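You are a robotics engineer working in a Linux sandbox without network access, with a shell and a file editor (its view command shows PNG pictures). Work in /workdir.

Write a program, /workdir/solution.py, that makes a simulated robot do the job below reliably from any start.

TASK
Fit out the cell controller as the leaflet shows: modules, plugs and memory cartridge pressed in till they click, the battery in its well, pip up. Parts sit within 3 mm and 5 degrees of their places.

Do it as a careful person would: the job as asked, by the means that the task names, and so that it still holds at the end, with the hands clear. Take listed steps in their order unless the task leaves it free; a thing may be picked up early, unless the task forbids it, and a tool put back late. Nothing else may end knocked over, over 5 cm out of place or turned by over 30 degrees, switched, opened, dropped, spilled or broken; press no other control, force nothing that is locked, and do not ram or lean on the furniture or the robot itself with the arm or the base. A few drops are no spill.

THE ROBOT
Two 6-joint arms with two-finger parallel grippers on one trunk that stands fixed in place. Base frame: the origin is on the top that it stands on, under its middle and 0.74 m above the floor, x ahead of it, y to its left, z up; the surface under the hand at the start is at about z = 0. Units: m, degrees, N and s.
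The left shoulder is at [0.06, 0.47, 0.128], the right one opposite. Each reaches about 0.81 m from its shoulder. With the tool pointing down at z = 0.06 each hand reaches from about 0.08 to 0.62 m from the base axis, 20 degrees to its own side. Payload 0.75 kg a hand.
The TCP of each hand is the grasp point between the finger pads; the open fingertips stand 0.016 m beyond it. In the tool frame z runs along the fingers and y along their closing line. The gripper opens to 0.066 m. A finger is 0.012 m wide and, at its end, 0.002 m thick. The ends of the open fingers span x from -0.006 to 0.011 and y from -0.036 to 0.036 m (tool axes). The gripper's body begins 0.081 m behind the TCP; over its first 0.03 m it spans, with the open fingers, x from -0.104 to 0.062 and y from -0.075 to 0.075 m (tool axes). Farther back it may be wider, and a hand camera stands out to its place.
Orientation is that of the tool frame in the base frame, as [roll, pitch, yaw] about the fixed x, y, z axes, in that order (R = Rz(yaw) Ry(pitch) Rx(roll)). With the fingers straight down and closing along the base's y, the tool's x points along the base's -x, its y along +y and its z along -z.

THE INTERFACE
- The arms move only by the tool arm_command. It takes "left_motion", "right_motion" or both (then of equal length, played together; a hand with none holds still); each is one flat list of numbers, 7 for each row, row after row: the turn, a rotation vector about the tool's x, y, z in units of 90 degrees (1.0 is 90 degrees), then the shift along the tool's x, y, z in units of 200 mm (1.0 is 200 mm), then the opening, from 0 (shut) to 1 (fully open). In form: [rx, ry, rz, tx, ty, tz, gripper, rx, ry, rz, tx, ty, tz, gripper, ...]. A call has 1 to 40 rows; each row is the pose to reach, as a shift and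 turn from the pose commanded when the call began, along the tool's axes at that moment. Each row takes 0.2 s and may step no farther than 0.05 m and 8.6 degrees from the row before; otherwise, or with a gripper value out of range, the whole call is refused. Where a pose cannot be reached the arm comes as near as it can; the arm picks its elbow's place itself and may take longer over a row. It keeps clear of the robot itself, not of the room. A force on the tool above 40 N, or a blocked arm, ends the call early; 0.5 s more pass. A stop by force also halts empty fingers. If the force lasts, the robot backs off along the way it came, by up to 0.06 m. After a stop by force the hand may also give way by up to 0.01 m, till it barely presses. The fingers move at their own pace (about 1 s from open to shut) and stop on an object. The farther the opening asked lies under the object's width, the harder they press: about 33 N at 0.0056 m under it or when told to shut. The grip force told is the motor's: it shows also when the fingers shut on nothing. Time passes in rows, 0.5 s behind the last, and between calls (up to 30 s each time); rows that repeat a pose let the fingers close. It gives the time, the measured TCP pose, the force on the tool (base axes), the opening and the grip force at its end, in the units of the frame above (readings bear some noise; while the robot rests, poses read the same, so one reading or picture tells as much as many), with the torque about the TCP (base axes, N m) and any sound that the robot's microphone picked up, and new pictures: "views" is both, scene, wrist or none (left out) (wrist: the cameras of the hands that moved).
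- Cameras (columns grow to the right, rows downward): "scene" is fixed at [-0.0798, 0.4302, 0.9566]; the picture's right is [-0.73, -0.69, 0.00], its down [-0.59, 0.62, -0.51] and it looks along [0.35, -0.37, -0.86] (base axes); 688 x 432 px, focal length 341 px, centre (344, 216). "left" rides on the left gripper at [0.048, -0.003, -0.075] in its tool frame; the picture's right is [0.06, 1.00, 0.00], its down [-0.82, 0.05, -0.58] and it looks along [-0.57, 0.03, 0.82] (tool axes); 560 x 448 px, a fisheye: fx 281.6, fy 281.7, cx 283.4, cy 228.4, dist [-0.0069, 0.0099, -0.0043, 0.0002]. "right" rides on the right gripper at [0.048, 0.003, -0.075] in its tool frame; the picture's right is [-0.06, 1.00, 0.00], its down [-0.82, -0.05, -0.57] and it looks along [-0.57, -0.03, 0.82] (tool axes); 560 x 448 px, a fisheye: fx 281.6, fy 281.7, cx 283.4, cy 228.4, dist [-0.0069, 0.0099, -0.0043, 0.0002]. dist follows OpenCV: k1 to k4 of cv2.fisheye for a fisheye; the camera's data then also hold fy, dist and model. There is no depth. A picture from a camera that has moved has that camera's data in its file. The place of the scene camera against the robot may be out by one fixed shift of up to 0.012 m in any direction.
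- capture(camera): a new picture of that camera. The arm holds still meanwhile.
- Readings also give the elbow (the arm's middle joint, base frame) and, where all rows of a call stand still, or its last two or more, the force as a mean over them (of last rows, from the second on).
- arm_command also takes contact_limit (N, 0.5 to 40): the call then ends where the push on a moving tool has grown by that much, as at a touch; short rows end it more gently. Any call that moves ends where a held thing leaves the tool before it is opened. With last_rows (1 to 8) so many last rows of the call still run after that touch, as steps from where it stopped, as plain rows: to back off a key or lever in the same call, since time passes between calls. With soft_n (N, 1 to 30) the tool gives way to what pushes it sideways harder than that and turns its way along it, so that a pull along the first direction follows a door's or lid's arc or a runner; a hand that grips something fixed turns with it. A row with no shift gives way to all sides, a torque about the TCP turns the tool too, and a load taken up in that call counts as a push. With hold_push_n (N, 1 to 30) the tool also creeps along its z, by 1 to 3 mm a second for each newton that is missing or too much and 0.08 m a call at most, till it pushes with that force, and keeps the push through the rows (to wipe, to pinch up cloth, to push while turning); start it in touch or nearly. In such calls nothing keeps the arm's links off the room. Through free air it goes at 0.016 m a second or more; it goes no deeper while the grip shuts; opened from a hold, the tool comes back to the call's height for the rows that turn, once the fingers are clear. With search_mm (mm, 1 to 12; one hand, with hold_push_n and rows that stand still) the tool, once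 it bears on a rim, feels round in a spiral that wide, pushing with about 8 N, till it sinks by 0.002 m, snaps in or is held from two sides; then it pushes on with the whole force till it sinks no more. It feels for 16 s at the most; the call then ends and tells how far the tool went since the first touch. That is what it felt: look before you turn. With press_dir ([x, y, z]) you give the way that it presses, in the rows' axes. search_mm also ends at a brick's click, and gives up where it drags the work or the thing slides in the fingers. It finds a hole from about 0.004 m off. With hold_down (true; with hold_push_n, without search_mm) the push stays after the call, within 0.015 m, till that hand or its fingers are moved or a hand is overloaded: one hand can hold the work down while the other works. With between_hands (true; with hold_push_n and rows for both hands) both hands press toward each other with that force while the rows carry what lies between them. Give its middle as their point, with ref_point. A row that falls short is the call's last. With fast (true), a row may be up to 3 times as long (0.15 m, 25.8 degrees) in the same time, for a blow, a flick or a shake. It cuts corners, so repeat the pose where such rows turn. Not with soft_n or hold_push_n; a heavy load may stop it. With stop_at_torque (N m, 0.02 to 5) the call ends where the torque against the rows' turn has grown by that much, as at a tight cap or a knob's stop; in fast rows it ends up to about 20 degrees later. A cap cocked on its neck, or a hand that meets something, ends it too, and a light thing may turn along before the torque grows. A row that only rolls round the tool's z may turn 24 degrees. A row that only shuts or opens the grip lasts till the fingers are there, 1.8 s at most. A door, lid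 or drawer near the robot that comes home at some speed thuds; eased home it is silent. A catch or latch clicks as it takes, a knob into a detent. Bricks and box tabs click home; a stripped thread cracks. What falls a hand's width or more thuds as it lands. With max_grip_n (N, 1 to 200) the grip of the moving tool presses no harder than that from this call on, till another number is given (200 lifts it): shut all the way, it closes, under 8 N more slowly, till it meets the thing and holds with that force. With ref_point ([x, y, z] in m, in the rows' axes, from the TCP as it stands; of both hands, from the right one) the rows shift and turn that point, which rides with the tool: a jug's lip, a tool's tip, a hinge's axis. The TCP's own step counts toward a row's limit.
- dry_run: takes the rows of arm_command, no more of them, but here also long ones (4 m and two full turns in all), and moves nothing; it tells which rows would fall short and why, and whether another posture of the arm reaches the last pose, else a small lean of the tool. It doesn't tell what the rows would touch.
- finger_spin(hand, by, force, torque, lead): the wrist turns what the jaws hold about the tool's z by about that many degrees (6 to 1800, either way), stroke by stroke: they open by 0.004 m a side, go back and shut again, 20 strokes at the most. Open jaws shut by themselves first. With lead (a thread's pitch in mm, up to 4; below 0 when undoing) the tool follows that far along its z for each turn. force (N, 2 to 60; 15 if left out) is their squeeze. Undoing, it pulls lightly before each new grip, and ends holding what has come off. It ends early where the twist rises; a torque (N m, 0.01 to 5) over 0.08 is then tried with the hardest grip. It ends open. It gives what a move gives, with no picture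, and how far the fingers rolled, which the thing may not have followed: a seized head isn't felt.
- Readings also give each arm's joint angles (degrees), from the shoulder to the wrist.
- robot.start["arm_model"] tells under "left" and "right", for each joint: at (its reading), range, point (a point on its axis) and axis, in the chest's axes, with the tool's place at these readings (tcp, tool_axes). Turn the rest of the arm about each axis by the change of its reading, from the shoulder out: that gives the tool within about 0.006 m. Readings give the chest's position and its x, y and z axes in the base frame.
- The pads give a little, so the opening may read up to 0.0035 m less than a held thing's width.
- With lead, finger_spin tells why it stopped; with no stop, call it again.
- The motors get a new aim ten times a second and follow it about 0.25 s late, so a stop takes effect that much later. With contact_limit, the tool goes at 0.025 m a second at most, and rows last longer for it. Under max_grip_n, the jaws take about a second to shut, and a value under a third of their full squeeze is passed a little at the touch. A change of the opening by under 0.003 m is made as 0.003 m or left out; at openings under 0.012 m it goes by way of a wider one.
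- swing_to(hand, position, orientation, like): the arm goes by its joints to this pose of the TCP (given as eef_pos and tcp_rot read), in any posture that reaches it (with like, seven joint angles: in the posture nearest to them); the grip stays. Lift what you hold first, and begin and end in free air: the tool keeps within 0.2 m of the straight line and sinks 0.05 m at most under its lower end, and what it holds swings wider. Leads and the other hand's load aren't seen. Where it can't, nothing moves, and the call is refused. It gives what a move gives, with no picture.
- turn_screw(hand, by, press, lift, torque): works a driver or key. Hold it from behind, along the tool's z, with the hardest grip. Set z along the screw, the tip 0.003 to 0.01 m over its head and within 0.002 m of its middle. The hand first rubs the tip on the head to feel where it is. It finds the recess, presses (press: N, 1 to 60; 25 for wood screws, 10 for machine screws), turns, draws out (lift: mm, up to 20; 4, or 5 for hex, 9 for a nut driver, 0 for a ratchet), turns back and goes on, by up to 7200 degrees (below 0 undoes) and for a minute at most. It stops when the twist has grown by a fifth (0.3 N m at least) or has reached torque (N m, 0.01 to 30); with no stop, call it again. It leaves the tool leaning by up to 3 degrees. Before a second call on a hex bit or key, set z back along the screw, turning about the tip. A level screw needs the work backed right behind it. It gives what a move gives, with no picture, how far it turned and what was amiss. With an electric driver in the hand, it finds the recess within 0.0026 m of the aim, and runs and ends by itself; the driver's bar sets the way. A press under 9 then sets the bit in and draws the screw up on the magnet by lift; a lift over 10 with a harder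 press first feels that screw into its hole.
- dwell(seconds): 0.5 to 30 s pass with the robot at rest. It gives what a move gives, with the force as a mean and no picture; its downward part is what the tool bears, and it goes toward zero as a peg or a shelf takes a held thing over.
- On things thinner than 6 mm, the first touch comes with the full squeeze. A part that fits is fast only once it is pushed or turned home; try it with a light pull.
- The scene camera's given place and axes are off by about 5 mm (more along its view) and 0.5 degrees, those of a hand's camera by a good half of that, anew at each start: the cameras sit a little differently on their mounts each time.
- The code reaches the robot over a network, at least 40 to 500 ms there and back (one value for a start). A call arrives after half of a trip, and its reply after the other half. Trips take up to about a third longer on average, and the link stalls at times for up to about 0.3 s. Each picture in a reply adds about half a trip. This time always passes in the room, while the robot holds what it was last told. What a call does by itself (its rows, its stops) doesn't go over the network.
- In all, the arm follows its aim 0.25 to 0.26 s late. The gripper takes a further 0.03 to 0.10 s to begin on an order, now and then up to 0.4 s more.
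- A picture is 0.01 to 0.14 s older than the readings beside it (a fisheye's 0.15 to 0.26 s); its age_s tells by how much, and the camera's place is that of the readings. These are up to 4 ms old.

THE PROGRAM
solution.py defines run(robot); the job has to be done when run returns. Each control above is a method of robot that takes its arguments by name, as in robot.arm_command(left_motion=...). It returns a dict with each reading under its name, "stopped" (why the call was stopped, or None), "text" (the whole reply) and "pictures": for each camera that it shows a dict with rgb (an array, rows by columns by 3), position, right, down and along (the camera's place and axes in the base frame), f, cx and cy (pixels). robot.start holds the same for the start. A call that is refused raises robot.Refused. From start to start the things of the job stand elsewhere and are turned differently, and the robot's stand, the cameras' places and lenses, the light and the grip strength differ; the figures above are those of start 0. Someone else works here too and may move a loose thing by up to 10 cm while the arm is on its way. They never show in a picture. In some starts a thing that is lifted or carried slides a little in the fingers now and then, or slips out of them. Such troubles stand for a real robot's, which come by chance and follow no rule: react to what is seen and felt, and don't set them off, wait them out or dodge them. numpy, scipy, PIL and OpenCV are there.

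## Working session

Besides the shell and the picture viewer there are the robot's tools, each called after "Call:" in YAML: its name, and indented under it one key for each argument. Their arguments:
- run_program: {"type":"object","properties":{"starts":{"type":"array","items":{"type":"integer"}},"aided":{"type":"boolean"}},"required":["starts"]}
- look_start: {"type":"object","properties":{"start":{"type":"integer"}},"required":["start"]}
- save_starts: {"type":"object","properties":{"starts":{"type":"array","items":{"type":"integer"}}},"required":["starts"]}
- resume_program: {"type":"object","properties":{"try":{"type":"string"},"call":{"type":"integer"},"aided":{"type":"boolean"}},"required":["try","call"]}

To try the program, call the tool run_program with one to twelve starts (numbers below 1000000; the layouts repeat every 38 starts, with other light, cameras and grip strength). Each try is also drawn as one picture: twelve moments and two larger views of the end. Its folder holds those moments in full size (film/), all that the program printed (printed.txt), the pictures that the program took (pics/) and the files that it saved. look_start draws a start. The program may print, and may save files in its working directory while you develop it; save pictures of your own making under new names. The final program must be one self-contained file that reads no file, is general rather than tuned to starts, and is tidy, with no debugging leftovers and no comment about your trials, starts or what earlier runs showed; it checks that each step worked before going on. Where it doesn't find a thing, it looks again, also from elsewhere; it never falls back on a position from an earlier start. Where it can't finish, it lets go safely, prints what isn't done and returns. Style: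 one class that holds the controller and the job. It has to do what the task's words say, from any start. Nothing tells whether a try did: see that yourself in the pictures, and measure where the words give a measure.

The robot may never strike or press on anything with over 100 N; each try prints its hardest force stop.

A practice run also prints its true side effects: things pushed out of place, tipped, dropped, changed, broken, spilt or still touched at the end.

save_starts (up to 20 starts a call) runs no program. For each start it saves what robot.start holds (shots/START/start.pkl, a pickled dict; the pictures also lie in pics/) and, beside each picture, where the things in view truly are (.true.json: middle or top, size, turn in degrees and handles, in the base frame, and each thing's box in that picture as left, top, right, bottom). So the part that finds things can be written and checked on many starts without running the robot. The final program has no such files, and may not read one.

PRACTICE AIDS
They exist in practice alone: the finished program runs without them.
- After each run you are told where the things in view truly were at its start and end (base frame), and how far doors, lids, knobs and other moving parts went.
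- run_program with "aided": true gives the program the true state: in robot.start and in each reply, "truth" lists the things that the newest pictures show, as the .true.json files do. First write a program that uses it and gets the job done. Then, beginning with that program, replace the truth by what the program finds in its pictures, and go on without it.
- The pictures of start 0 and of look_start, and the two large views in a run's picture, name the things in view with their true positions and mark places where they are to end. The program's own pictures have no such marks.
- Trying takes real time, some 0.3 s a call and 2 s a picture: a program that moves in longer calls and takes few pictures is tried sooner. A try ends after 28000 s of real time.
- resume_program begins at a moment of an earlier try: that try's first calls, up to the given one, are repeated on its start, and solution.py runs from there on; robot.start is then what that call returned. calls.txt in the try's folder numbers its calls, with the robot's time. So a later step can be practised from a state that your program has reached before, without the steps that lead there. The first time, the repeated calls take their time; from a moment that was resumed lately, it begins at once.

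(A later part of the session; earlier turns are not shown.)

```bash
cd /workdir && cat src/c_eye.py src/d_parts.py
```

```text
    # ---------------------------------------------------------------- pictures

    def picture(self, hand):
        """The hand's newest picture, with the arm's state."""
        shots = self.reply.get("pictures") or {}
        view = dict(shots.pop(hand) if hand in shots else self.robot.capture(camera=hand)["pictures"][hand])
        view.update(hand=hand, reading=self.reading[hand] + self.lash[hand], width=self.reply[hand + "_grip_width"])
        view["smooth"] = cv2.GaussianBlur(view["rgb"].astype(np.float32), (0, 0), 0.7)
        view["open"] = self.unhidden(view)
        return view

    def unhidden(self, view, fingers=True):
        """The pixels that show the room, and not the lens's rim or the fingers."""
        mask = np.zeros(view["rgb"].shape[:2], np.uint8)
        cv2.circle(mask, (int(view["cx"]), int(view["cy"])), int(1.06 * view["f"]), 1, -1)
        mask[:4] = mask[-20:] = mask[:, :4] = mask[:, -4:] = 0
        back = inv(self.lens(view["hand"]))
        rim = 3 + int(view["f"] / 0.09 * np.sqrt(self.covariance[7, 7] + self.covariance[25, 25]) * MM / 2)
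        for finger in self.fingers(view["width"]) * fingers:
            for z in np.unique(finger[:, 2]):
                pixels = self.project(view, apply(back, finger[abs(finger[:, 2] - z) < 0.009]))
                hull = cv2.convexHull(np.int32(pixels))
                cv2.fillConvexPoly(mask, hull, 0)
                cv2.polylines(mask, [hull], True, 0, 2 * rim)
        return mask > 0

    def camera(self, view):
        hand = view["hand"]
        return self.tool(hand, view["reading"] + self.errors[hand][:6]) @ self.lens(hand)

    @staticmethod
    def project(view, points):
        """Pixels of points given in the camera's frame."""
        radius = np.hypot(points[..., 0], points[..., 1]) + 1e-12
        angle = np.arctan2(radius, points[..., 2])
        bent = angle * np.polyval(np.r_[view["dist"][::-1], 1], angle ** 2) / radius
        return points[..., :2] * bent[..., None] * (view["f"], view["fy"]) + (view["cx"], view["cy"])

    @staticmethod
    def look_up(image, pixels):
        """Values of an image at pixels; nought outside."""
        column, row = np.moveaxis(np.rint(pixels).astype(int), -1, 0)
        inside = (column >= 0) & (row >= 0) & (column < image.shape[1]) & (row < image.shape[0])
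        values = image[row * inside, column * inside]
        values[~inside] = 0
        return values

    def flatten(self, view, image, T, xs, ys):
        """The image as it would lie on the plane z = 0 of T, which is given from the camera."""
        x, y = np.meshgrid(xs, ys)
        pixels = self.project(view, apply(T, np.stack([x, y, 0 * x], -1))).astype(np.float32)
        return cv2.remap(image, pixels[..., 0], pixels[..., 1], cv2.INTER_LINEAR)

    @staticmethod
    def shaded(points, eye, boxes):
        """Which points the boxes hide from the eye."""
        ray = unit(eye - points) + 1e-9
        near = (boxes[None, :, 0] + 0.1 * MM - points[:, None]) / ray[:, None]
        far = (boxes[None, :, 1] - 0.1 * MM - points[:, None]) / ray[:, None]
        enter, leave = np.minimum(near, far).max(-1), np.maximum(near, far).min(-1)
        return ((leave > enter) & (leave > 0)).any(1)

    def edge_candidates(self, view, pixels, normals, steps, reach):
        """The strongest edges across each sample: their offsets in pixels and their quality."""
        offsets = np.arange(-reach - 1.5, reach + 1.51, 0.5)
        profile = 0
        for side in (-1.5, 0, 1.5):
            at = pixels[:, None] + offsets[:, None] * normals[:, None] + side * normals[:, None, ::-1] * (1, -1)
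            profile = profile + cv2.remap(view["smooth"], *np.float32(np.moveaxis(at, -1, 0)), cv2.INTER_CUBIC) / 3
        slope = (profile[:, 2:] - profile[:, :-2]) / (profile.mean(1, keepdims=True) + 12)
        slope = np.where(steps.any(1)[:, None], (slope * steps[:, None]).sum(-1), np.linalg.norm(slope, axis=-1))
        before, peak, after = slope[:, :-2], slope[:, 1:-1], slope[:, 2:]
        offsets = offsets[2:-2] + 0.25 * (before - after) / np.minimum(before - 2 * peak + after, -1e-9)
        strength = np.where((peak >= before) & (peak > after) & (peak > 0), peak, 0)
        best = np.argsort(-strength, 1)[:, :4]
        strength = np.take_along_axis(strength, best, 1)
        quality = strength ** 2 / (strength ** 2 + 0.03 ** 2) * (0.5 + 0.5 * strength / (strength[:, :1] + 1e-9))
        return np.take_along_axis(offsets, best, 1), quality

    def fit(self, view, start, edges, solids, covariance, guesses=60):
        """Fits a model's edges to the picture, from the pose start (given from the camera) with that covariance.

        solids: (pose from the model, boxes) of what may hide edges.
        Returns the pose, the picture's information on it, and the share of the edges that were met."""
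        prior, root, moved = np.linalg.inv(covariance), np.linalg.cholesky(covariance), np.zeros(6)
        for coarse in (True, False, False):
            T = start @ from_twist(moved)
            eye = inv(T)[:3, 3]
            shown = edges(eye) if callable(edges) else edges
            shown = shown[self.look_up(view["open"], self.project(view, apply(T, shown[:, :3])))]
            for place, boxes in solids:
                shown = shown[~self.shaded(apply(inv(place), shown[:, :3]), apply(inv(place), eye), boxes)]
            if len(shown) < 12:
                return start, np.zeros((6, 6)), 0.0
            points = shown[:, :3]
            pixels = self.project(view, apply(T, points))
            rates = np.stack([self.project(view, apply(T, points + 1e-5 * d)) - pixels for d in (X, Y, Z)], -1) / 1e-5
            normals = unit(np.einsum("nij,nj->ni", rates, shown[:, 3:6]))[:, ::-1] * (-1, 1)
            rates = np.einsum("ni,nij->nj", normals, rates)
            side = np.where((rates * shown[:, 6:9]).sum(1) < 0, -1, 1)[:, None]
            J = np.c_[rates, np.cross(points, rates)] * side
            reach = np.clip(np.ceil(2.5 * np.linalg.norm(J @ root, axis=1).mean()), 3, 14) if coarse else 3
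            offsets, quality = self.edge_candidates(view, pixels, normals * side, shown[:, 9:], reach)
            tries = self.random.normal(size=(guesses if coarse else 1, 6)) @ root.T
            tries[0] = 0
            products = (J[:, :, None] * J[:, None]).reshape(-1, 36)
            for width in (3, 3, 2, 2, 2, 1.4, 1.4, 1, 1) if coarse else (1, 1, 0.7, 0.7):
                miss = offsets - (tries @ J.T)[..., None]
                match = quality * np.exp(-0.5 * (miss / width) ** 2)
                weight = 0.25 / width ** 2 / (match.sum(-1) + 0.15)
                information = ((match.sum(-1) * weight) @ products).reshape(-1, 6, 6)
                pull = ((match * miss).sum(-1) * weight) @ J - (tries + moved) @ prior
                tries = tries + 1.3 * np.linalg.solve(information + prior, pull[..., None])[..., 0]
            best = np.argmax(match.max(-1).sum(1) - ((tries + moved) @ prior * (tries + moved)).sum(1))
            moved = moved + tries[best]
        return start @ from_twist(moved), information[best], match[best].max(-1).mean()

    # ---------------------------------------------------------------- the rack, and calibration on it

    def rack_model(self):
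        edges = [outline(-139.5, 139.5, -55.2, 50.2, 3, "metal", 8), outline(-115.8, 115.8, -41.5, 33.4, RACK_TOP, step=8)]
        boxes = [box(-115.8, 115.8, -41.5, -26.7, 0, 20.2), box(-115.8, 115.8, 26.7, 33.4, 0, 20.2),
                 box(-115.8, 115.8, -41.5, -28.5, 0, RACK_TOP), box(-115.8, 115.8, 28.5, 33.4, 0, RACK_TOP)]
        wall = -115.8
        for x, width, label in zip(SLOTS.values(), SLOT_WIDTHS, LABELS):
            left, right = x - width / 2 - 0.7, x + width / 2 + 0.7
            edges += [outline(left + 1.7, right - 1.7, -38.5, -30.5, RACK_TOP, label),
                      outline(left, right, -26.7, 26.7, 20.2, step=8), outline(left, right, -26.7, 26.7, RACK_FLOOR, step=8),
                      outline(x - 6.9, x + 6.9, 7.4, 15.1, 19.3)]
            boxes += [box(wall, left, -27, 27, 0, 20.2), box(wall + 1.2, left - 1.2, -27, 27, 0, RACK_TOP)]
            wall = right
        boxes += [box(wall, 115.8, -27, 27, 0, 20.2), box(wall + 1.2, 115.8, -27, 27, 0, RACK_TOP)]
        return np.vstack(edges), np.array(boxes)

    def label_rows(self, view, guess, reach, count):
        """Places near the guess where blue, red, green and yellow lie in a row, as poses of the rack from the camera."""
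        middle = pose(np.array([49, -34.5, RACK_TOP]) * MM)
        plane = guess @ middle
        xs, ys = np.arange(-reach - 0.07, reach + 0.07, 0.002), np.arange(-reach - 0.02, reach + 0.02, 0.002)
        flat = self.flatten(view, view["smooth"], plane, xs, ys) + 4
        r, g, b = np.moveaxis(flat / flat.sum(-1, keepdims=True), -1, 0)
        maps = [cv2.blur(np.clip(m, 0, 0.15), (9, 3)) for m in (b - g, r - g, g - np.maximum(r, b), np.minimum(r, g) - b)]
        shapes = [(yaw, size) for yaw in range(-20, 21, 2) for size in (0.9, 0.95, 1, 1.05, 1.1)]
        scores = np.ones((len(shapes),) + r.shape, np.float32)
        for score, (yaw, size) in zip(scores, shapes):
            for i, m in enumerate(maps):
                shift = turn(Z, yaw)[:2, 0] * size * 15.5 * (1.5 - i)
                score *= cv2.warpAffine(m, np.c_[np.eye(2), shift], m.shape[::-1]) + 0.003
        best = scores.max(0)
        for _ in range(count):
            _, top, _, (column, row) = cv2.minMaxLoc(best)
            if top < 0.04 ** 4:
                return
            yaw, size = shapes[scores[:, row, column].argmax()]
            cv2.circle(best, (column, row), 15, 0, -1)
            place = apply(plane, np.array([xs[column], ys[row], 0])) / size
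            yield pose(place, plane[:3, :3] @ turn(Z, yaw)) @ inv(middle)

    def search_rack(self, view, guess, reach, count=1):
        """Finds the rack by its labels, then by all its edges."""
        edges, boxes = self.rack_model()
        labels = edges[(abs(edges[:, 1] + 0.0345) < 0.0045) & (edges[:, 2] > 0.021) & edges[:, 9:].any(1)]
        middle = pose(np.array([49, -34.5, RACK_TOP]) * MM)
        found = []
        for T in self.label_rows(view, guess, reach, count):
            loose = spread([4, 4, 8, 3, 3, 3], middle)
            for part in (labels[labels[:, 0] > -0.012], labels, edges, edges):
                T, information, score = self.fit(view, T, part, [(pose(), boxes)], loose)
                loose = np.linalg.inv(information / 6 + np.linalg.inv(spread([4, 4, 8, 3, 3, 3], middle)))
            found.append((T, information, score))
        return max(found, key=lambda f: f[2], default=(None, None, 0))

    def camera_rates(self, hand, q):
        """The camera's pose, and its twist for a change of each calibrated figure and of the rack's place."""
        points, axes, T = chain(q)
        local = T @ self.lens(hand)
        back, camera = adjoint(inv(local)), self.seat(hand) @ local
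        J = np.zeros((6, 39))
        first = 18 * HANDS.index(hand)
        J[:, first:first + 18] = np.hstack([back @ np.c_[np.cross(points, axes), axes].T * TWIST_UNIT[3],
                                            np.diag(TWIST_UNIT), back * TWIST_UNIT])
        J[:, 36:] = -(adjoint(inv(camera) @ self.rack) * TWIST_UNIT)[:, [0, 1, 5]]
        return camera, J

    def calibrate(self, view, T, information):
        """Adds a sighting of the rack and fits both arms' errors and the rack's place to all sightings."""
        A = adjoint(T)
        noise = A @ np.linalg.inv(information + np.eye(6)) @ A.T + spread([0.5, 0.5, 0.5, 0.15, 0.15, 0.15])
        self.sightings.append((view["hand"], view["reading"], T, np.linalg.inv(noise)))
        prior = 1 / np.r_[ARM_SPREAD, ARM_SPREAD, 1e3, 1e3, 1e3] ** 2
        for step in range(3):
            H, pull = np.diag(prior), -prior * np.r_[self.errors["left"], self.errors["right"], 0, 0, 0]
            for hand, reading, seen, weight in self.sightings:
                camera, J = self.camera_rates(hand, reading + self.errors[hand][:6])
                miss = to_twist(inv(camera) @ self.rack @ inv(seen))
                weight = weight / (1 + miss @ weight @ miss / 12) if step else weight
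                H, pull = H + J.T @ weight @ J, pull + J.T @ weight @ miss
            change = np.linalg.solve(H, pull)
            self.errors = {"left": self.errors["left"] + change[:18], "right": self.errors["right"] + change[18:36]}
            self.rack = self.rack @ pose(np.r_[change[36:38] * MM, 0], turn(Z, change[38]))
        self.covariance = np.linalg.inv(H)

    # ---------------------------------------------------------------- finding the parts

    def colours(self, view):
        """For each colour, how likely each pixel has it."""
        if "colours" not in view:
            pixels = view["smooth"][::3, ::3][view["open"][::3, ::3]]
            r, g, b = np.log(pixels + 6).T
            table = (abs(r - g + 0.33) < 0.16) & (abs(b - g - 0.03) < 0.11) & (g > 4.5)
            if table.sum() > 1700:
                self.table_colour[view["hand"]] = np.median(pixels[table], 0)
            r, g, b = np.moveaxis(np.log((view["smooth"] + 80) / (self.table_colour[view["hand"]] + 80)), -1, 0)
            view["tint"] = np.stack([r - g, b - g, g], -1)
            weights = np.float32(list(COLOURS.values()))
            scores = np.tensordot(weights[:, :3], view["tint"], (1, 2)) + weights[:, 3, None, None]
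            odds = np.exp(scores - scores.max(0))
            maps = view["colours"] = dict(zip(COLOURS, odds * view["open"] / odds.sum(0)))
            maps["dim"] = maps["grey"] + maps["table"] * np.clip(-1.2 - 3.5 * g, 0, 0.8)  # grey, in light from the table
        return view["colours"]

    @staticmethod
    def layers(name):
        """A part as a stack of convex layers, each with its colour (None: any)."""
        (x, y, z), (_, colour, cap) = HALF[name], PARTS[name]
        colour, split = colour if colour in COLOURS else "grey", z - cap * MM
        if "battery" in name:
            ring = np.array([turn(Z, a)[:, 0] for a in range(0, 360, 30)])
            stack = [(None, 0.8 * x * ring, -z, -z), (colour, x * ring, -z, z), (None, 0.8 * x * ring, z, z)]
        else:
            ring = CORNERS[::2] * (x, y, 0)
            stack = [("grey" if colour == "grey" else "dim", ring, -z, split), (colour, ring, split, z)][int(split < -z + MM):]
        return [(tone, np.vstack([ring + low * Z, ring + high * Z])) for tone, ring, low, high in stack]

    @staticmethod
    def resting(name, place, rest, yaw):
        return pose((*place[:2], abs(RESTS[rest][2]) @ HALF[name]), turn(Z, yaw) @ RESTS[rest])

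    def on_level(self, view, pixels, height):
        """The points at that height which the pixels show."""
        bent = (pixels - (view["cx"], view["cy"])) / (view["f"], view["fy"])
        angle = np.linalg.norm(bent, axis=-1, keepdims=True) + 1e-9
        camera = self.camera(view)
        rays = np.concatenate([np.sin(angle) * bent / angle, np.cos(angle)], -1) @ camera[:3, :3].T
        return camera[:3, 3] + rays * (height - camera[2, 3]) / np.minimum(rays[..., 2:], -0.05)

    def match(self, view, name, poses, reach):
        """Slides the part's coloured shape in each pose over the picture; gives the scores and the shifted poses."""
        camera, maps, layers = self.camera(view), self.colours(view), self.layers(name)
        back = inv(camera)
        size = np.linalg.norm(HALF[name])
        scale = min(1.0, 15 * np.linalg.norm(poses[0][:3, 3] - camera[:3, 3]) / (size * view["f"]))
        half, slack = 21, int(np.ceil(reach / size * 15)) + 1
        centre = self.project(view, apply(back, poses[0][:3, 3]))
        crop = np.c_[scale * np.eye(2), half + slack - scale * centre]
        tones = {tone for tone, _ in layers if tone}
        patch = {key: cv2.warpAffine(np.float32(image), crop, (2 * (half + slack) + 1,) * 2)
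                 for key, image in [(tone, maps[tone]) for tone in tones | {"table"}] + [("open", view["open"])]}
        patch["other"] = (patch["table"] + np.maximum(patch["table"], patch["open"] - sum(patch[tone] for tone in tones))) / 2
        results = []
        for T in poses:
            middle = self.project(view, apply(back, T[:3, 3]))
            drawn = np.zeros((2 * half + 1,) * 2, np.uint8)
            height = apply(inv(T), camera[:3, 3])[2]
            for index in np.argsort([-abs(height - corners[:, 2].mean()) for _, corners in layers]):
                pixels = (self.project(view, apply(back @ T, layers[index][1])) - middle) * scale + half
                cv2.fillConvexPoly(drawn, cv2.convexHull(np.int32((pixels + 0.07 * (half - pixels) / 2) * 16)), int(index) + 1, shift=4)
            areas = [(tone, np.isin(drawn, [i + 1 for i, layer in enumerate(layers) if layer[0] == tone])) for tone in tones]
            areas = [(tone, area) for tone, area in areas if area.sum() > 0.12 * np.count_nonzero(drawn)]
            areas.append(("other", (cv2.dilate(drawn, np.ones((7, 7))) > 0) & (drawn == 0)))
            score = 1
            for tone, area in areas:
                kernel = np.float32(area / (area.sum() + 1e-6))
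                met, shown = (cv2.matchTemplate(patch[key], kernel, cv2.TM_CCORR) for key in (tone, "open"))
                score = score * (met + 0.02) / (0.75 * shown + 0.27)
            _, top, _, spot = cv2.minMaxLoc(score)
            place = self.on_level(view, centre + (np.array(spot) - slack) / scale, T[2, 3])
            results.append((top, pose(place, T[:3, :3])))
        return results

    @staticmethod
    def top_edges(name):
        """The edges within a part's top: a plug's holes and screws, a module's sockets."""
        top, edges = HALF[name][2] / MM, []
        if "plug" in name:
            for y in (-9.1, 0, 9.1) if "supply" in name else (np.arange(6) - 2.5) * 5.1:
                edges += [circle(x, y, top, 1.65, "dark", 6) for x in (-4.05, 4.05)] + [circle(0, y, top, 1.2, "light", 4)]
        if "battery" in name:
            edges.append(circle(0, 0, top - 0.8, 5.6, count=14))
        for other, (slot, x, y, _, yaw) in SEATS.items():
            if "module" not in other and name == slot + " module":
                dx, dy, _ = abs(turn(Z, yaw)) @ HALF[other] / MM + 1.4
                edges.append(circle(x, y, top, dx, count=18) if "battery" in other else outline(x - dx, x + dx, y - dy, y + dy, top, step=3))
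        return edges

    def part_edges(self, name, eye):
        """The edges of a part that an eye at that place (in the part's frame) sees."""
        (x, y, z), (_, colour, cap) = HALF[name] / MM, PARTS[name]
        top = z - ("battery" in name)  # the pip stands above the rim
        if "battery" in name:
            ring = [x * turn(Z, heading(eye) + a)[:, 0] for a in range(0, 360, 20)]
        else:
            ring = [np.array(corner) for corner in ((x, y, 0), (-x, y, 0), (-x, -y, 0), (x, -y, 0))]
        sides = [(a, b, unit(np.cross(b - a, Z))) for a, b in zip(ring, ring[1:] + ring[:1])]
        facing = [normal @ (eye / MM - a) > 0 for a, _, normal in sides]
        step, edges = 4 if z > 20 else 2, []
        for (a, b, normal), front, before in zip(sides, facing, facing[-1:] + facing):
            if front != before or (front and len(ring) == 4):
                edges.append(edge(a - z * Z, a + top * Z, normal, step=step))
            for end in (-z, top):
                if front or (eye[2] / MM - end) * end > 0:
                    edges.append(edge(a + end * Z, b + end * Z, normal, step=step))
            if front and cap < 2 * z:
                edges.append(edge(a + (z - cap) * Z, b + (z - cap) * Z, Z, colour, step))
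        if unit(eye / MM - z * Z)[2] > 0.35 and np.linalg.norm(eye) < 0.17:
            edges += self.top_edges(name)
        return np.vstack(edges)

    def fit_lying(self, view, name, T, sigma):
        """Refines the pose of a part that rests on the table; gives the pose and the share of its edges that were met."""
        camera = self.camera(view)
        level = pose(axes=T[:3, :3].T)
        others = [(inv(T) @ place, np.array([(-HALF[other], HALF[other])])) for other, place in self.where.items()
                  if other != name and np.linalg.norm(place[:3, 3] - T[:3, 3]) < 0.12]
        spin = 0.01 if "battery" in name and abs(T[2, 2]) > 0.5 else 2.5 * sigma
        seen, _, score = self.fit(view, inv(camera) @ T, lambda eye: self.part_edges(name, eye), others,
                                  spread([sigma, sigma, 0.7, 0.3, 0.3, spin], level), 30)
        axes = levelled((camera @ seen)[:3, :3])
        return pose(self.on_level(view, self.project(view, seen[:3, 3]), T[2, 3]), axes), score

    def tints(self, view, T, points):
        """The tint at points of a part, and whether most of them show."""
        self.colours(view)
        pixels = self.project(view, apply(inv(self.camera(view)) @ T, points * MM))
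        tint = cv2.remap(view["tint"], *np.float32(np.moveaxis(pixels, -1, 0)), cv2.INTER_LINEAR)
        return tint, self.look_up(view["open"], pixels).mean() > 0.8

    def brightness(self, view, name, T):
        """How much brighter than the table the part's lighter half is."""
        return np.percentile(self.tints(view, T, 0.5 * CORNERS[None] * HALF[name] / MM)[0][..., 2], 75)

    def marks(self, view, name, T):
        """How well the part's marks bear out that its top is where T has it: over 1 is sure, under -1 surely not."""
        half, colour, cap = HALF[name] / MM, *PARTS[name][1:]
        eye = apply(inv(T), self.camera(view)[:3, 3]) / MM
        facing = (abs(eye) - half) / np.linalg.norm(eye)
        if "plug" in name:
            x, y = np.meshgrid(np.arange(-2, 2.1), np.arange(-12, 12.1, 0.5))
            tint, shown = self.tints(view, T, np.stack([x, y, 0 * x + np.sign(eye[2]) * half[2]], -1))
            screws = (tint - cv2.GaussianBlur(tint, (1, 0), sigmaX=0, sigmaY=4)).mean(1).std(0).sum()
            return np.sign(eye[2]) * np.log(screws / 0.03 + 0.01) * 2 * np.clip(4 * facing[2], 0, 1) * shown
        if "battery" in name:
            tint, shown = self.tints(view, T, circle(0, 0, np.sign(eye[2]) * 12, 3, count=12)[None, :, :3] / MM)
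            return np.sign(eye[2]) * np.clip((0.17 - np.median(tint[..., 1])) / 0.04, -2, 2) * np.clip(4 * facing[2], 0, 1) * shown
        axis = int(facing[1] > facing[0] and "module" in name)
        across, offset = np.meshgrid(np.linspace(-0.7, 0.7, 12) * half[1 - axis], [-4, -3, -2, 2, 3, 4])
        points = np.sign(eye[axis]) * half[axis] * np.eye(3)[axis] + across[..., None] * np.eye(3)[1 - axis]
        tint, shown = self.tints(view, T, points + (offset + (half[2] - cap if "module" in name else -6))[..., None] * Z)
        step = tint[3:].mean(0) - tint[:3].mean(0)
        step = np.c_[step[:, 0] + step[:, 2], step[:, 2], step[:, 1] + step[:, 2]]
        step = step @ unit(np.array(STEPS[colour], float))
        usual = 0.09 if colour == "light" else 0.04
        return (np.median(step) if "module" in name else step.mean()) / usual * shown * (facing[axis] > 0.15)

    def lettering(self, view, T):
        """How much more print a module's top bears at the back, where it belongs, than at the front."""
        x, y = np.meshgrid(np.arange(-9, 9.1, 0.5), np.arange(14.5, 20.6, 0.5))
        amounts = []
        for side in (1, -1):
            tint, shown = self.tints(view, T, np.stack([x, side * y, 0 * x + 29], -1))
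            green = tint[..., 2] - tint[..., 2].mean(0)
            amounts.append((green - green.mean(1, keepdims=True)).std() + 0.01 if shown else np.nan)
        return np.nan_to_num(np.log(amounts[0] / amounts[1]))

    def recognise(self, view, name, place, reach, rests):
        """The part's best pose near that place in the picture, with the merit of its shape and the verdict of its marks."""
        capped = "module" in name and PARTS[name][1] in COLOURS
        found = []
        for rest in rests:
            on_end = rest in ("upright", "head")
            yaws = [0] if "battery" in name and on_end else range(0, 360 if capped and not on_end else 180, 15)
            score, T = max(self.match(view, name, [self.resting(name, place, rest, yaw) for yaw in yaws], reach), key=lambda f: f[0])
            if score < 0.4 or (PARTS[name][1] == "white" and self.brightness(view, name, T) < -0.08):
                continue
            turns = (0,) if len(yaws) != 12 else (0, 180) if PARTS[name][1] in COLOURS else (0, 90, 180, 270)
            for angle in turns:
                fitted, edges = self.fit_lying(view, name, pose(T[:3, 3], turn(Z, angle) @ T[:3, :3]), 2.5)
                found.append((fitted, score + edges, self.marks(view, name, fitted)))
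        return max(found, key=lambda f: 8 * f[1] + min(f[2], 3) + 0.02 * f[2], default=(None, 0, 0))
```

```bash
cd /workdir && cat src/e_find.py src/f_plan.py
```

```text
    # ---------------------------------------------------------------- looking round

    def viewpoints(self, hand, target, distances, leans, bearings=(-180, 180), count=200):
        """Tool poses from which the camera sees the target."""
        pick = self.random.uniform
        for _ in range(count):
            axes = turn(Z, pick(*bearings)) @ turn(Y, pick(*leans)) @ turn(Z, pick(-180, 180)) @ DOWN
            ray = unit(np.array([pick(-0.25, 0.05), pick(-0.1, 0.1), 1]))
            yield pose(target - axes @ (pick(*distances) * ray + self.lens(hand)[:3, 3]), axes)

    def look_from(self, hand, poses, value=lambda q: 0, gap=0.015):
        """Goes to the best of the poses that is clear, and gives the picture from there."""
        obstacles = self.obstacles(hand)
        postures = [q for q in (self.joints_for(hand, T) for T in poses) if self.slack(hand, q) > 0]
        for q in sorted(postures, key=lambda q: abs(q - self.joints(hand)).max() / 100 - value(q)):
            if min(self.clearance(hand, q, obstacles)) > gap:
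                self.take_turn(hand)
                self.widen(hand, 0.066)
                path = self.route(hand, self.joints(hand), q, obstacles)
                if path is not None and self.accepted(hand, path):
                    self.require(self.follow(hand, path, views="wrist"))
                    return self.picture(hand)
        return None

    def find_leaflet(self, views):
        """Fits the rim of the leaflet's white face to the pictures; tells whether its foot and a side were seen."""
        rim = outline(-210, 210, 4, 300, 0, step=20)
        probes = apply(LEAFLET_FACE, rim[:, :3] + np.array([4, 12, 30, -4, -12, -30])[:, None, None] * MM * rim[:, 6:9])
        mean, deviation = np.array([self.rack[0, 3] + 0.3, self.rack[1, 3], -90]), np.array([0.08, 0.12, 12])
        for view in views:
            self.colours(view)
            view["white"] = np.clip((view["tint"] @ (1, -1, 0) - 0.05) / 0.07, 0, 1) * (view["tint"][..., 2] > -0.35)
        for _ in range(6):
            tries = mean + deviation * self.random.normal(size=(1000, 3))
            points = np.array([apply(pose((x, y, 0), turn(Z, yaw)), probes) for x, y, yaw in tries])
            scores = 0
            for view in views:
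                pixels = self.project(view, apply(inv(self.camera(view)), points))
                white, shown = self.look_up(view["white"], pixels), self.look_up(view["open"], pixels)
                scores = scores + ((white[:, :3] - white[:, 3:]) * shown[:, :3] * shown[:, 3:]).mean(1)
            best = np.argsort(-scores.sum(1))[:15]
            mean, deviation = tries[best].mean(0), 1.2 * tries[best].std(0)
        foot, left, right = [scores[best[0], rim[:, 6:9] @ inward > 0.9].mean() for inward in (Y, X, -X)]
        self.note("leaflet", mean, foot, left, right)  #D
        if foot > 0.5 and left + right > 0.5:
            self.leaflet = pose((*mean[:2], 0), turn(Z, mean[2]))
        return self.leaflet is not None

    def sight_rack(self, view):
        """Finds the rack in the picture, and calibrates on it."""
        camera = self.camera(view)
        if self.rack is None:
            T, information, score = self.search_rack(view, inv(camera) @ pose((0.24, 0, 0), turn(Z, -90)), 0.16, 3)
        else:
            T, information, score = self.search_rack(view, inv(camera) @ self.rack, 0.05, 2)
        self.note("rack %.2f" % score, score and self.rack is not None and to_twist(T @ inv(self.rack) @ camera) / TWIST_UNIT)  #D
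        if score < 0.52:
            return False
        if self.rack is None:
            self.rack = pose((camera @ T)[:3, 3] * (1, 1, 0), turn(Z, heading((camera @ T)[:3, 0])))
        self.calibrate(view, T, information)
        return True

    def find_workplace(self):
        """Finds the rack and the leaflet from well back, where the hands have room in any case."""
        for hand in HANDS:
            self.require(self.slide(hand, pose((0.22, self.tool(hand)[1, 3], 0.27), self.tool(hand)[:3, :3]), 1.0))
        views = []
        for hand, pitch, yaw in (("left", 0, 0), ("left", 6, -22), ("left", 12, 15), ("left", -15, 0),
                                 ("right", 0, 0), ("right", 6, 22), ("right", 12, -15), ("right", -15, 0)):
            self.take_turn(hand)
            place = (0.19, 0.17 * SHOULDER[hand][1], 0.25)
            self.travel(hand, pose(place, turn(Z, yaw) @ turn(Y, -pitch) @ DOWN), views="wrist")
            view = self.picture(hand)
            if self.sight_rack(view):
                views.append(view)
                if len(views) > 1 and self.find_leaflet(views):
                    return
        raise Trouble("the rack and the leaflet are not to be seen")

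    def calibrate_arm(self, hand):
        """Looks at the rack from the postures that tell most about the arm's errors."""
        weight = np.linalg.inv(spread([0.7, 0.7, 0.7, 0.2, 0.2, 0.2]))

        def gain(q):
            J = self.camera_rates(hand, q)[1]
            return np.linalg.slogdet(np.eye(6) + weight @ J @ self.covariance @ J.T)[1]

        target, good = apply(self.rack, np.array([0.03, -0.01, 0.02])), 0
        for _ in range(16):
            view = self.look_from(hand, self.viewpoints(hand, target, (0.18, 0.3), (0, 40), count=300), gain, 0.03)
            good += view is not None and self.sight_rack(view)
            if good == 8:
                return
        if good < 4:
            raise Trouble(f"the {hand} camera does not see the rack")

    def missing(self):
        return [name for name in PARTS if name not in self.where and name != self.load]

    def lose(self, name, place):
        self.note("lost", name, place)  #D
        self.where.pop(name, None)
        self.inspected.discard(name)
        self.last_seen[name] = place

    def rests(self, name, doubting=False):
        """The ways in which to expect a part to rest."""
        if doubting or name in self.tumbled:
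            return ("upright", "side", "head") if "battery" in name else tuple(RESTS)
        if name in self.where:
            up = self.where[name][2, :3]
            return (max(RESTS, key=lambda rest: RESTS[rest][2] @ (abs(up[0]), abs(up[1]), up[2])),)
        return ("upright",) if "battery" in name else ("side", "upright") if name in self.last_seen else ("side",)

    def patches(self, view, sought):
        """Colours, places and sizes of the patches that nothing but a sought part accounts for."""
        eye, (height, width) = self.camera(view)[:3, 3], view["open"].shape
        ground = self.on_level(view, np.mgrid[2:width:4, 2:height:4].T, 0.004)
        rays = ground + np.linspace(0, 0.9, 16)[:, None, None, None] ** 2 * (eye - ground)
        free = (self.distance(rays, self.obstacles(view["hand"], sought)).min(0) > 0.003) & self.on_table(ground)
        free = cv2.resize(np.uint8(free), (width, height), interpolation=cv2.INTER_NEAREST)
        for tone in list(COLOURS)[1:]:
            mask = cv2.morphologyEx(free * (self.colours(view)[tone] > 0.5), cv2.MORPH_OPEN, np.ones((3, 3)))
            _, _, stats, centres = cv2.connectedComponentsWithStats(mask)
            for area, place in zip(stats[1:, 4], self.on_level(view, centres[1:], 0.015)):
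                far = np.linalg.norm(place - eye)
                if far < 0.48:
                    yield tone, place, np.sqrt(area) * far / view["f"]

    def spot(self, view, sought, names, doubting):
        """Clues to the named ones of the sought parts in the picture: weight (over one is sure), name and pose."""
        for tone, place, size in self.patches(view, sought):
            for name in names:
                bulk, colour = np.cbrt(np.prod(2 * HALF[name])), PARTS[name][1]
                if tone == (colour if colour in COLOURS else "grey") and 0.4 < size / bulk < 1.7:
                    reach = (0.6 if "module" in name and tone != "grey" else 0.4) * bulk
                    T, merit, verdict = self.recognise(view, name, place, reach, self.rests(name, doubting))
                    if merit > 1.1 and (verdict > 2 or "module" not in name):
                        yield merit - 0.43 + 0.06 * (min(verdict, 8) - 4) * ("module" in name), name, T

    def weigh(self, clues, sought):
        """Gives each sought part the place of its best clue that no better one claims; tells which parts stay in doubt."""
        chosen = {}
        for weight, name, T in sorted(clues, key=lambda clue: -clue[0] - 0.4 * ("module" in clue[1])):
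            if name not in chosen and not any(np.all(abs(apply(inv(near), T[:3, 3])) < HALF[other] + HALF[name][0])
                                              for other, (_, near) in chosen.items()):
                chosen[name] = weight, T
        self.where = {name: T for name, T in self.where.items() if name not in sought}
        self.where.update({name: T for name, (_, T) in chosen.items()})
        return [name for name in sought if name not in chosen or chosen[name][0] < 1]

    def look_over(self, points, interest):
        """Takes a picture that shows much of what is of interest at those points; gives it, and the points that it shows."""
        sides = {hand: interest * (np.linalg.norm(points - SHOULDER[hand], axis=1) < 0.56) for hand in HANDS}
        hand = max(HANDS, key=lambda h: sides[h].sum() * (2.5 if h == self.working else 1))
        optics = dict(self.robot.start["pictures"][hand], hand=hand, width=0.066)
        mask = self.unhidden(optics)

        def shown(q):
            local = apply(inv(self.tool(hand, q) @ self.lens(hand)), points)
            return self.look_up(mask, self.project(optics, local)) * (np.linalg.norm(local, axis=1) < 0.4)

        targets = self.random.choice(points, 40, p=sides[hand] / sides[hand].sum())
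        poses = [T for target in targets for T in self.viewpoints(hand, target, (0.2, 0.32), (0, 40), count=8)]
        view = self.look_from(hand, poses, lambda q: 6 * interest @ shown(q) / sides[hand].sum(), 0.025)
        return view, shown(self.joints(hand))

    def survey(self):
        """Looks over the table till each part has a place; most where one has gone missing or is in doubt."""
        points = np.array([(x, y, 0.01) for x in np.arange(-0.06, 0.7, 0.04) for y in np.arange(-0.6, 0.61, 0.04)])
        points = points[self.on_table(points) & (self.distance(points, self.obstacles(self.working, PARTS)) > 0.01)]
        unseen = np.exp(-(np.linalg.norm(points - (0.25, 0, 0), axis=1) / 0.6) ** 4)
        sought = doubtful = self.missing()
        clues, patience = [], 3 + len(sought)
        for count in range(36):
            if count == 22 and self.missing():
                self.inspected.clear()
                sought = doubtful = [name for name in PARTS if name not in self.fitted]
            hints = [(self.where[name][:3, 3], 0.04) if name in self.where else (self.last_seen[name], 0.13)
                     for name in doubtful if name in self.where or name in self.last_seen]
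            interest = unseen * (bool(self.missing()) + 1e-6 + sum(
                40 * np.exp(-(np.linalg.norm((points - place)[:, :2], axis=1) / radius) ** 2) for place, radius in hints))
            view, shown = self.look_over(points, interest)
            if view is not None:
                unseen[shown] *= 0.2
                clues += self.spot(view, sought, doubtful, count >= patience)
                doubtful = self.weigh(clues, sought)
                self.note("survey", count, "doubt", doubtful, "missing", self.missing())  #D
            if not doubtful or (count >= patience and not self.missing()):
                [self.note_pose("spot", name, self.where[name]) for name in sought]  #D
                return
        if self.missing():
            raise Trouble("not found: " + ", ".join(self.missing()))

    def review(self, view):
        """Gives up the loose parts whose places show bare table."""
        bare = cv2.erode(np.uint8(self.colours(view)["table"] > 0.6), np.ones((9, 9)))
        back = inv(self.camera(view))
        for name, T in list(self.where.items()):
            local = apply(back @ T, 0.6 * CORNERS * HALF[name])
            if name not in self.fitted and np.linalg.norm(local[0]) < 0.25 and self.look_up(bare, self.project(view, local)).all():
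                self.lose(name, T[:3, 3])

    def inspect(self, name):
        """Looks at a part closely, till it is sure where the part lies and which end is its top."""
        misses = 0
        for count in range(7):
            T = self.where[name]
            telling = T[:3, 0 if "cartridge" in name else 2]
            bearing = heading(telling) + 180 * (count % 2)
            bearings = (-180, 180) if count % 3 == 2 or abs(telling[2]) > 0.5 else (bearing - 35, bearing + 35)
            leans = (20 + 3 * count, 40 + 3 * count)
            hands = sorted(HANDS, key=lambda h: np.linalg.norm(T[:3, 3] - SHOULDER[h]) - 0.15 * (h == self.working))
            views = (self.look_from(h, self.viewpoints(h, T[:3, 3], (0.15, 0.21), leans, bearings)) for h in hands)
            view = next(filter(None, views), None)
            if view is None:
                continue
            self.review(view)
            if self.missing():
                return
            seen, merit, verdict = self.recognise(view, name, T[:3, 3], 0.02, self.rests(name, misses > 1))
            self.note_pose("inspect %.2f %.1f" % (merit, verdict), name, seen)  #D
            if merit < 1.1 or verdict < -1:
                misses += 1
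                continue
            agrees = seen[:3, 2] @ T[:3, 2] > 0.9
            self.where[name] = seen @ HALF_TURN if agrees and seen[:3, 1] @ T[:3, 1] < 0 else seen
            if verdict > (2.5 if "module" in name else 0.8) and merit > 1.5 - 0.3 * agrees - 0.03 * count:
                self.inspected.add(name)
                return
        self.lose(name, self.where[name][:3, 3])
        raise Trouble("it cannot be made out")

    # ---------------------------------------------------------------- choosing grips and places

    @staticmethod
    def seat_of(name):
        """Where a part belongs, in the rack's frame."""
        module, x, y, z, yaw = SEATS[name]
        return pose(np.array([SLOTS[module] + x, y, z]) * MM, turn(Z, yaw))

    @staticmethod
    def grip_at(name, T, across, tilt):
        """The tool pose that takes a part across that direction; with a positive tilt the camera side is up."""
        level = np.c_[np.cross(Z, across), across, -Z]
        axes = level @ turn(Y, tilt)
        depth = 0.008
        for face in (-Z, np.sign(tilt) * level[:, 0])[:1 + (tilt in TURNING_TILTS)]:
            extent = abs(face @ T[:3, :3]) @ HALF[name]
            depth = min(depth, (extent - 0.0032 - 0.0047 * abs(axes[:, 0] @ face)) / (axes[:, 2] @ face))
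        if tilt == 0 and T[2, 2] > 0.9:
            depth = GRIP_DEPTH[name.split()[-1]] * MM - HALF[name][2]
        return pose(T[:3, 3] + (depth - 0.016) * axes[:, 2] - 0.002 * axes[:, 0], axes)

    @staticmethod
    def gap(name, grip):
        """The width of the part between the fingers; grip: the part in the tool's frame."""
        return 2 * HALF[name][np.argmax(abs(grip[1, :3]))]

    @staticmethod
    def squared(name, grip):
        """The grip once the fingers have turned the part parallel to their pads, and centred it."""
        axis = np.argmax(abs(grip[1, :3]))
        if "battery" in name and axis < 2:
            across = unit(Y - grip[1, 2] * grip[:3, 2])
        else:
            across = grip[:3, axis] * np.sign(grip[1, axis])
        turned = pose(axes=swing(across, Y)) @ grip
        return pose(-turned[1, 3] * Y) @ turned

    def span(self, name, grip):
        """The opening with which to come down to a grip."""
        skew = np.linalg.norm(to_twist(grip @ inv(self.squared(name, grip)))[3:])
        return min(self.gap(name, grip) + 0.014 + 0.03 * skew, 0.066)

    @staticmethod
    def hover(name, T, tool):
        """The tool pose above a grip, with the fingertips clear of the part."""
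        top = T[2, 3] + abs(T[2, :3]) @ HALF[name]
        return pose((top + 0.018 - apply(tool, 0.016 * Z)[2]) * Z) @ tool

    def ease(self, hand, tool, obstacles, width, rise=0.04, room=0.014):
        """How well the hand can come down to that pose: over nought if it can, one if with room to spare."""
        postures = [self.joints_for(hand, pose(up * Z) @ tool) for up in (0, rise)]
        slack = min(self.slack(hand, q) for q in postures)
        if slack < 0:
            return -1
        beside, below = np.min([self.clearance(hand, q, obstacles, width) for q in postures], 0)
        return -1 if below < 0 else min(1, slack, beside / room)

    def grips(self, name, T, tilts, skews=(0,)):
        """Tool poses that take a part at T, each with its tilt."""
        if "battery" in name and abs(T[2, 2]) > 0.9:
            directions = [turn(Z, angle)[:, 0] for angle in range(0, 360, 30)]
        elif "battery" in name:
            directions = [sign * np.cross(Z, T[:3, 2]) for sign in (-1, 1)]
        else:
            directions = [sign * T[:3, axis] for axis in range(3) for sign in (-1, 1) if abs(T[2, axis]) < 0.5]
        return [(self.grip_at(name, T, turn(Z, skew) @ unit(across * (1, 1, 0)), tilt), tilt)
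                for across in directions for tilt in tilts for skew in skews]

    def plain_grips(self, name, T):
        """Grips for taking a part elsewhere: the tool pose, and the axes in which it is set down."""
        return [(tool, T[:3, :3]) for tool, _ in self.grips(name, T, (0, 20, -20, -40))]

    def odd_grips(self, name, T):
        """Grips for a part in a corner: askew, far tilted, or near one end."""
        skew, found = 10 if "module" in name else 22, []
        for tool, _ in self.grips(name, T, (0, 20, 40, -20, -40, -52), (0, skew, -skew)):
            along = unit(np.cross(Z, tool[:3, 1]))
            spare = max(HALF[name][np.argmax(abs(along @ T[:3, :3]))] - 0.009, 0)
            found += [(pose(shift * along) @ tool, T[:3, :3]) for shift in {-spare, 0, spare}]
        return found

    def turning_grips(self, name, T):
        """Grips with which a part can be set down a quarter turn nearer to upright."""
        turned = [(tool, turn(tool[:3, 1], -90 * np.sign(tilt)) @ T[:3, :3]) for tool, tilt in self.grips(name, T, TURNING_TILTS)]
        return [(tool, axes) for tool, axes in turned if axes[2, 2] > T[2, 2] + 0.5]

    def open_grips(self, name, T, grips):
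        """Those of the grips that a hand can take, the easiest first: ease, hand, tool pose and axes."""
        found = []
        for hand in HANDS:
            obstacles = self.obstacles(hand, (name,))
            for tool, axes in grips:
                found.append((self.ease(hand, tool, obstacles, self.span(name, inv(tool) @ T)), hand, tool, axes))
        return sorted((grip for grip in found if grip[0] > 0), key=lambda grip: 0.2 * grip[2][2, 2] - grip[0])

    def fitting_grips(self, name, T):
        """The ways in which a part at T can be taken and fitted: ease, hand, tool pose and the pose at its seat."""
        seat, round_part = self.rack @ self.seat_of(name), "battery" in name
        grips = [(tool, None) for tool, _ in self.grips(name, T, (0,)) if round_part or abs(tool[:3, 1] @ T[:3, 1]) > 0.9]
        for ease, hand, tool, _ in self.open_grips(name, T, grips if T[2, 2] > 0.9 else []):
            grip = inv(tool) @ T
            goals = [pose(seat[:3, 3], turn(Z, angle) @ seat[:3, :3] @ DOWN @ grip[:3, :3]) for angle in (0, 180)]
            for goal in goals if round_part else [seat]:
                obstacles, width = self.obstacles(hand, (name,)), self.gap(name, grip) + 0.006
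                reach = self.ease(hand, pose(0.002 * Z) @ goal @ inv(grip), obstacles, width, 0.08, 1e-6)
                if reach > 0:
                    yield min(ease, 0.3 + 0.7 * reach), hand, tool, goal

    def moves_left(self, name, T):
        """A rough count of the moves that a part at T needs before it can be fitted."""
        away = np.linalg.norm((self.rack @ self.seat_of(name) - T)[:2, 3])
        grips = self.fitting_grips(name, T) if T[2, 2] > 0.9 else self.open_grips(name, T, self.turning_grips(name, T))
        ease = max((grip[0] for grip in grips), default=0)
        return 2 * (1 - T[2, 2]) + (1 - ease if ease > 0.25 else 1.5) + away

    def places(self, name, hand, grip, axes):
        """The best poses on the table for setting down a part held by that grip, turned about z from axes; with their costs."""
        obstacles, near = self.obstacles(hand, (name,)), self.rack @ self.seat_of(name)
        spots = near[:3, 3] * (1, 1, 0) + self.random.normal(size=(1500, 3)) * (0.14, 0.2, 0) + abs(axes[2]) @ HALF[name] * Z
        radius, found = np.linalg.norm((abs(axes) @ HALF[name])[:2]) + 0.015, []
        for spot in spots[self.on_table(spots, 0.1) & (self.distance(spots, obstacles) > radius)]:
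            T = pose(spot, turn(Z, self.random.uniform(0, 360)) @ axes)
            ease = self.ease(hand, T @ inv(grip), obstacles, self.span(name, grip))
            if ease > 0.3:
                found.append((0.5 * (1 - ease) + self.moves_left(name, T), T))
                if len(found) == 60:
                    break
        return sorted(found, key=lambda place: place[0])[:4]

    def moves(self, name, grips, count):
        """Ways to set a part down elsewhere with the easiest of those grips, the best first: hand, tool pose and goal."""
        T, found = self.where[name], []
        grips = self.open_grips(name, T, grips)
        for hand in HANDS:
            for ease, _, tool, axes in [grip for grip in grips if grip[1] == hand][:count]:
                for cost, goal in self.places(name, hand, self.squared(name, inv(tool) @ T), axes):
                    way = 0.3 * np.linalg.norm((goal - T)[:2, 3]) + 0.1 * (hand != self.working)
                    found.append((cost + way + 0.5 * (1 - ease) + 0.3 * tool[2, 2], hand, tool, goal))
        return [move[1:] for move in sorted(found, key=lambda move: move[0])]

    def first_feasible(self, name, moves):
        """The first move for which the hand has a way to the grip, and on to the goal, that the robot accepts."""
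        T, ways = self.where[name], {}
        for hand, tool, goal in moves:
            obstacles, above = self.obstacles(hand, (name,)), self.hover(name, T, tool)
            key, end = (hand, tool.tobytes()), goal @ inv(self.squared(name, inv(tool) @ T))
            if ways.get(key, []) is None:
                continue
            self.take_turn(hand)
            there = self.route(hand, self.joints(hand), self.joints_for(hand, above), obstacles)
            if key not in ways:
                ways[key] = there if there is not None and self.accepted(hand, [*there, *self.line(hand, above, tool)]) else None
            if ways[key] is not None and there is not None:
                over = pose(0.07 * Z) @ end
                onward = self.route(hand, there[-1], self.joints_for(hand, over), obstacles)
                if onward is not None and self.accepted(hand, [*there[::3], *onward, *self.line(hand, over, end)]):
                    return hand, tool, goal
        return None

    def plan(self, name):
        """The hand, grip and goal that bring a part into its seat, or nearer to being fitted; and whether it is the seat."""
        T = self.where[name]
        move = self.first_feasible(name, [grip[1:] for grip in sorted(self.fitting_grips(name, T), key=lambda grip: -grip[0])])
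        if move:
            return *move, True
        for grips, count in ((self.turning_grips, 2), (self.plain_grips, 2), (self.odd_grips, 8)):
            move = self.first_feasible(name, self.moves(name, grips(name, T), count))
            if move:
                return *move, False
        raise Trouble("no grip is free")
```

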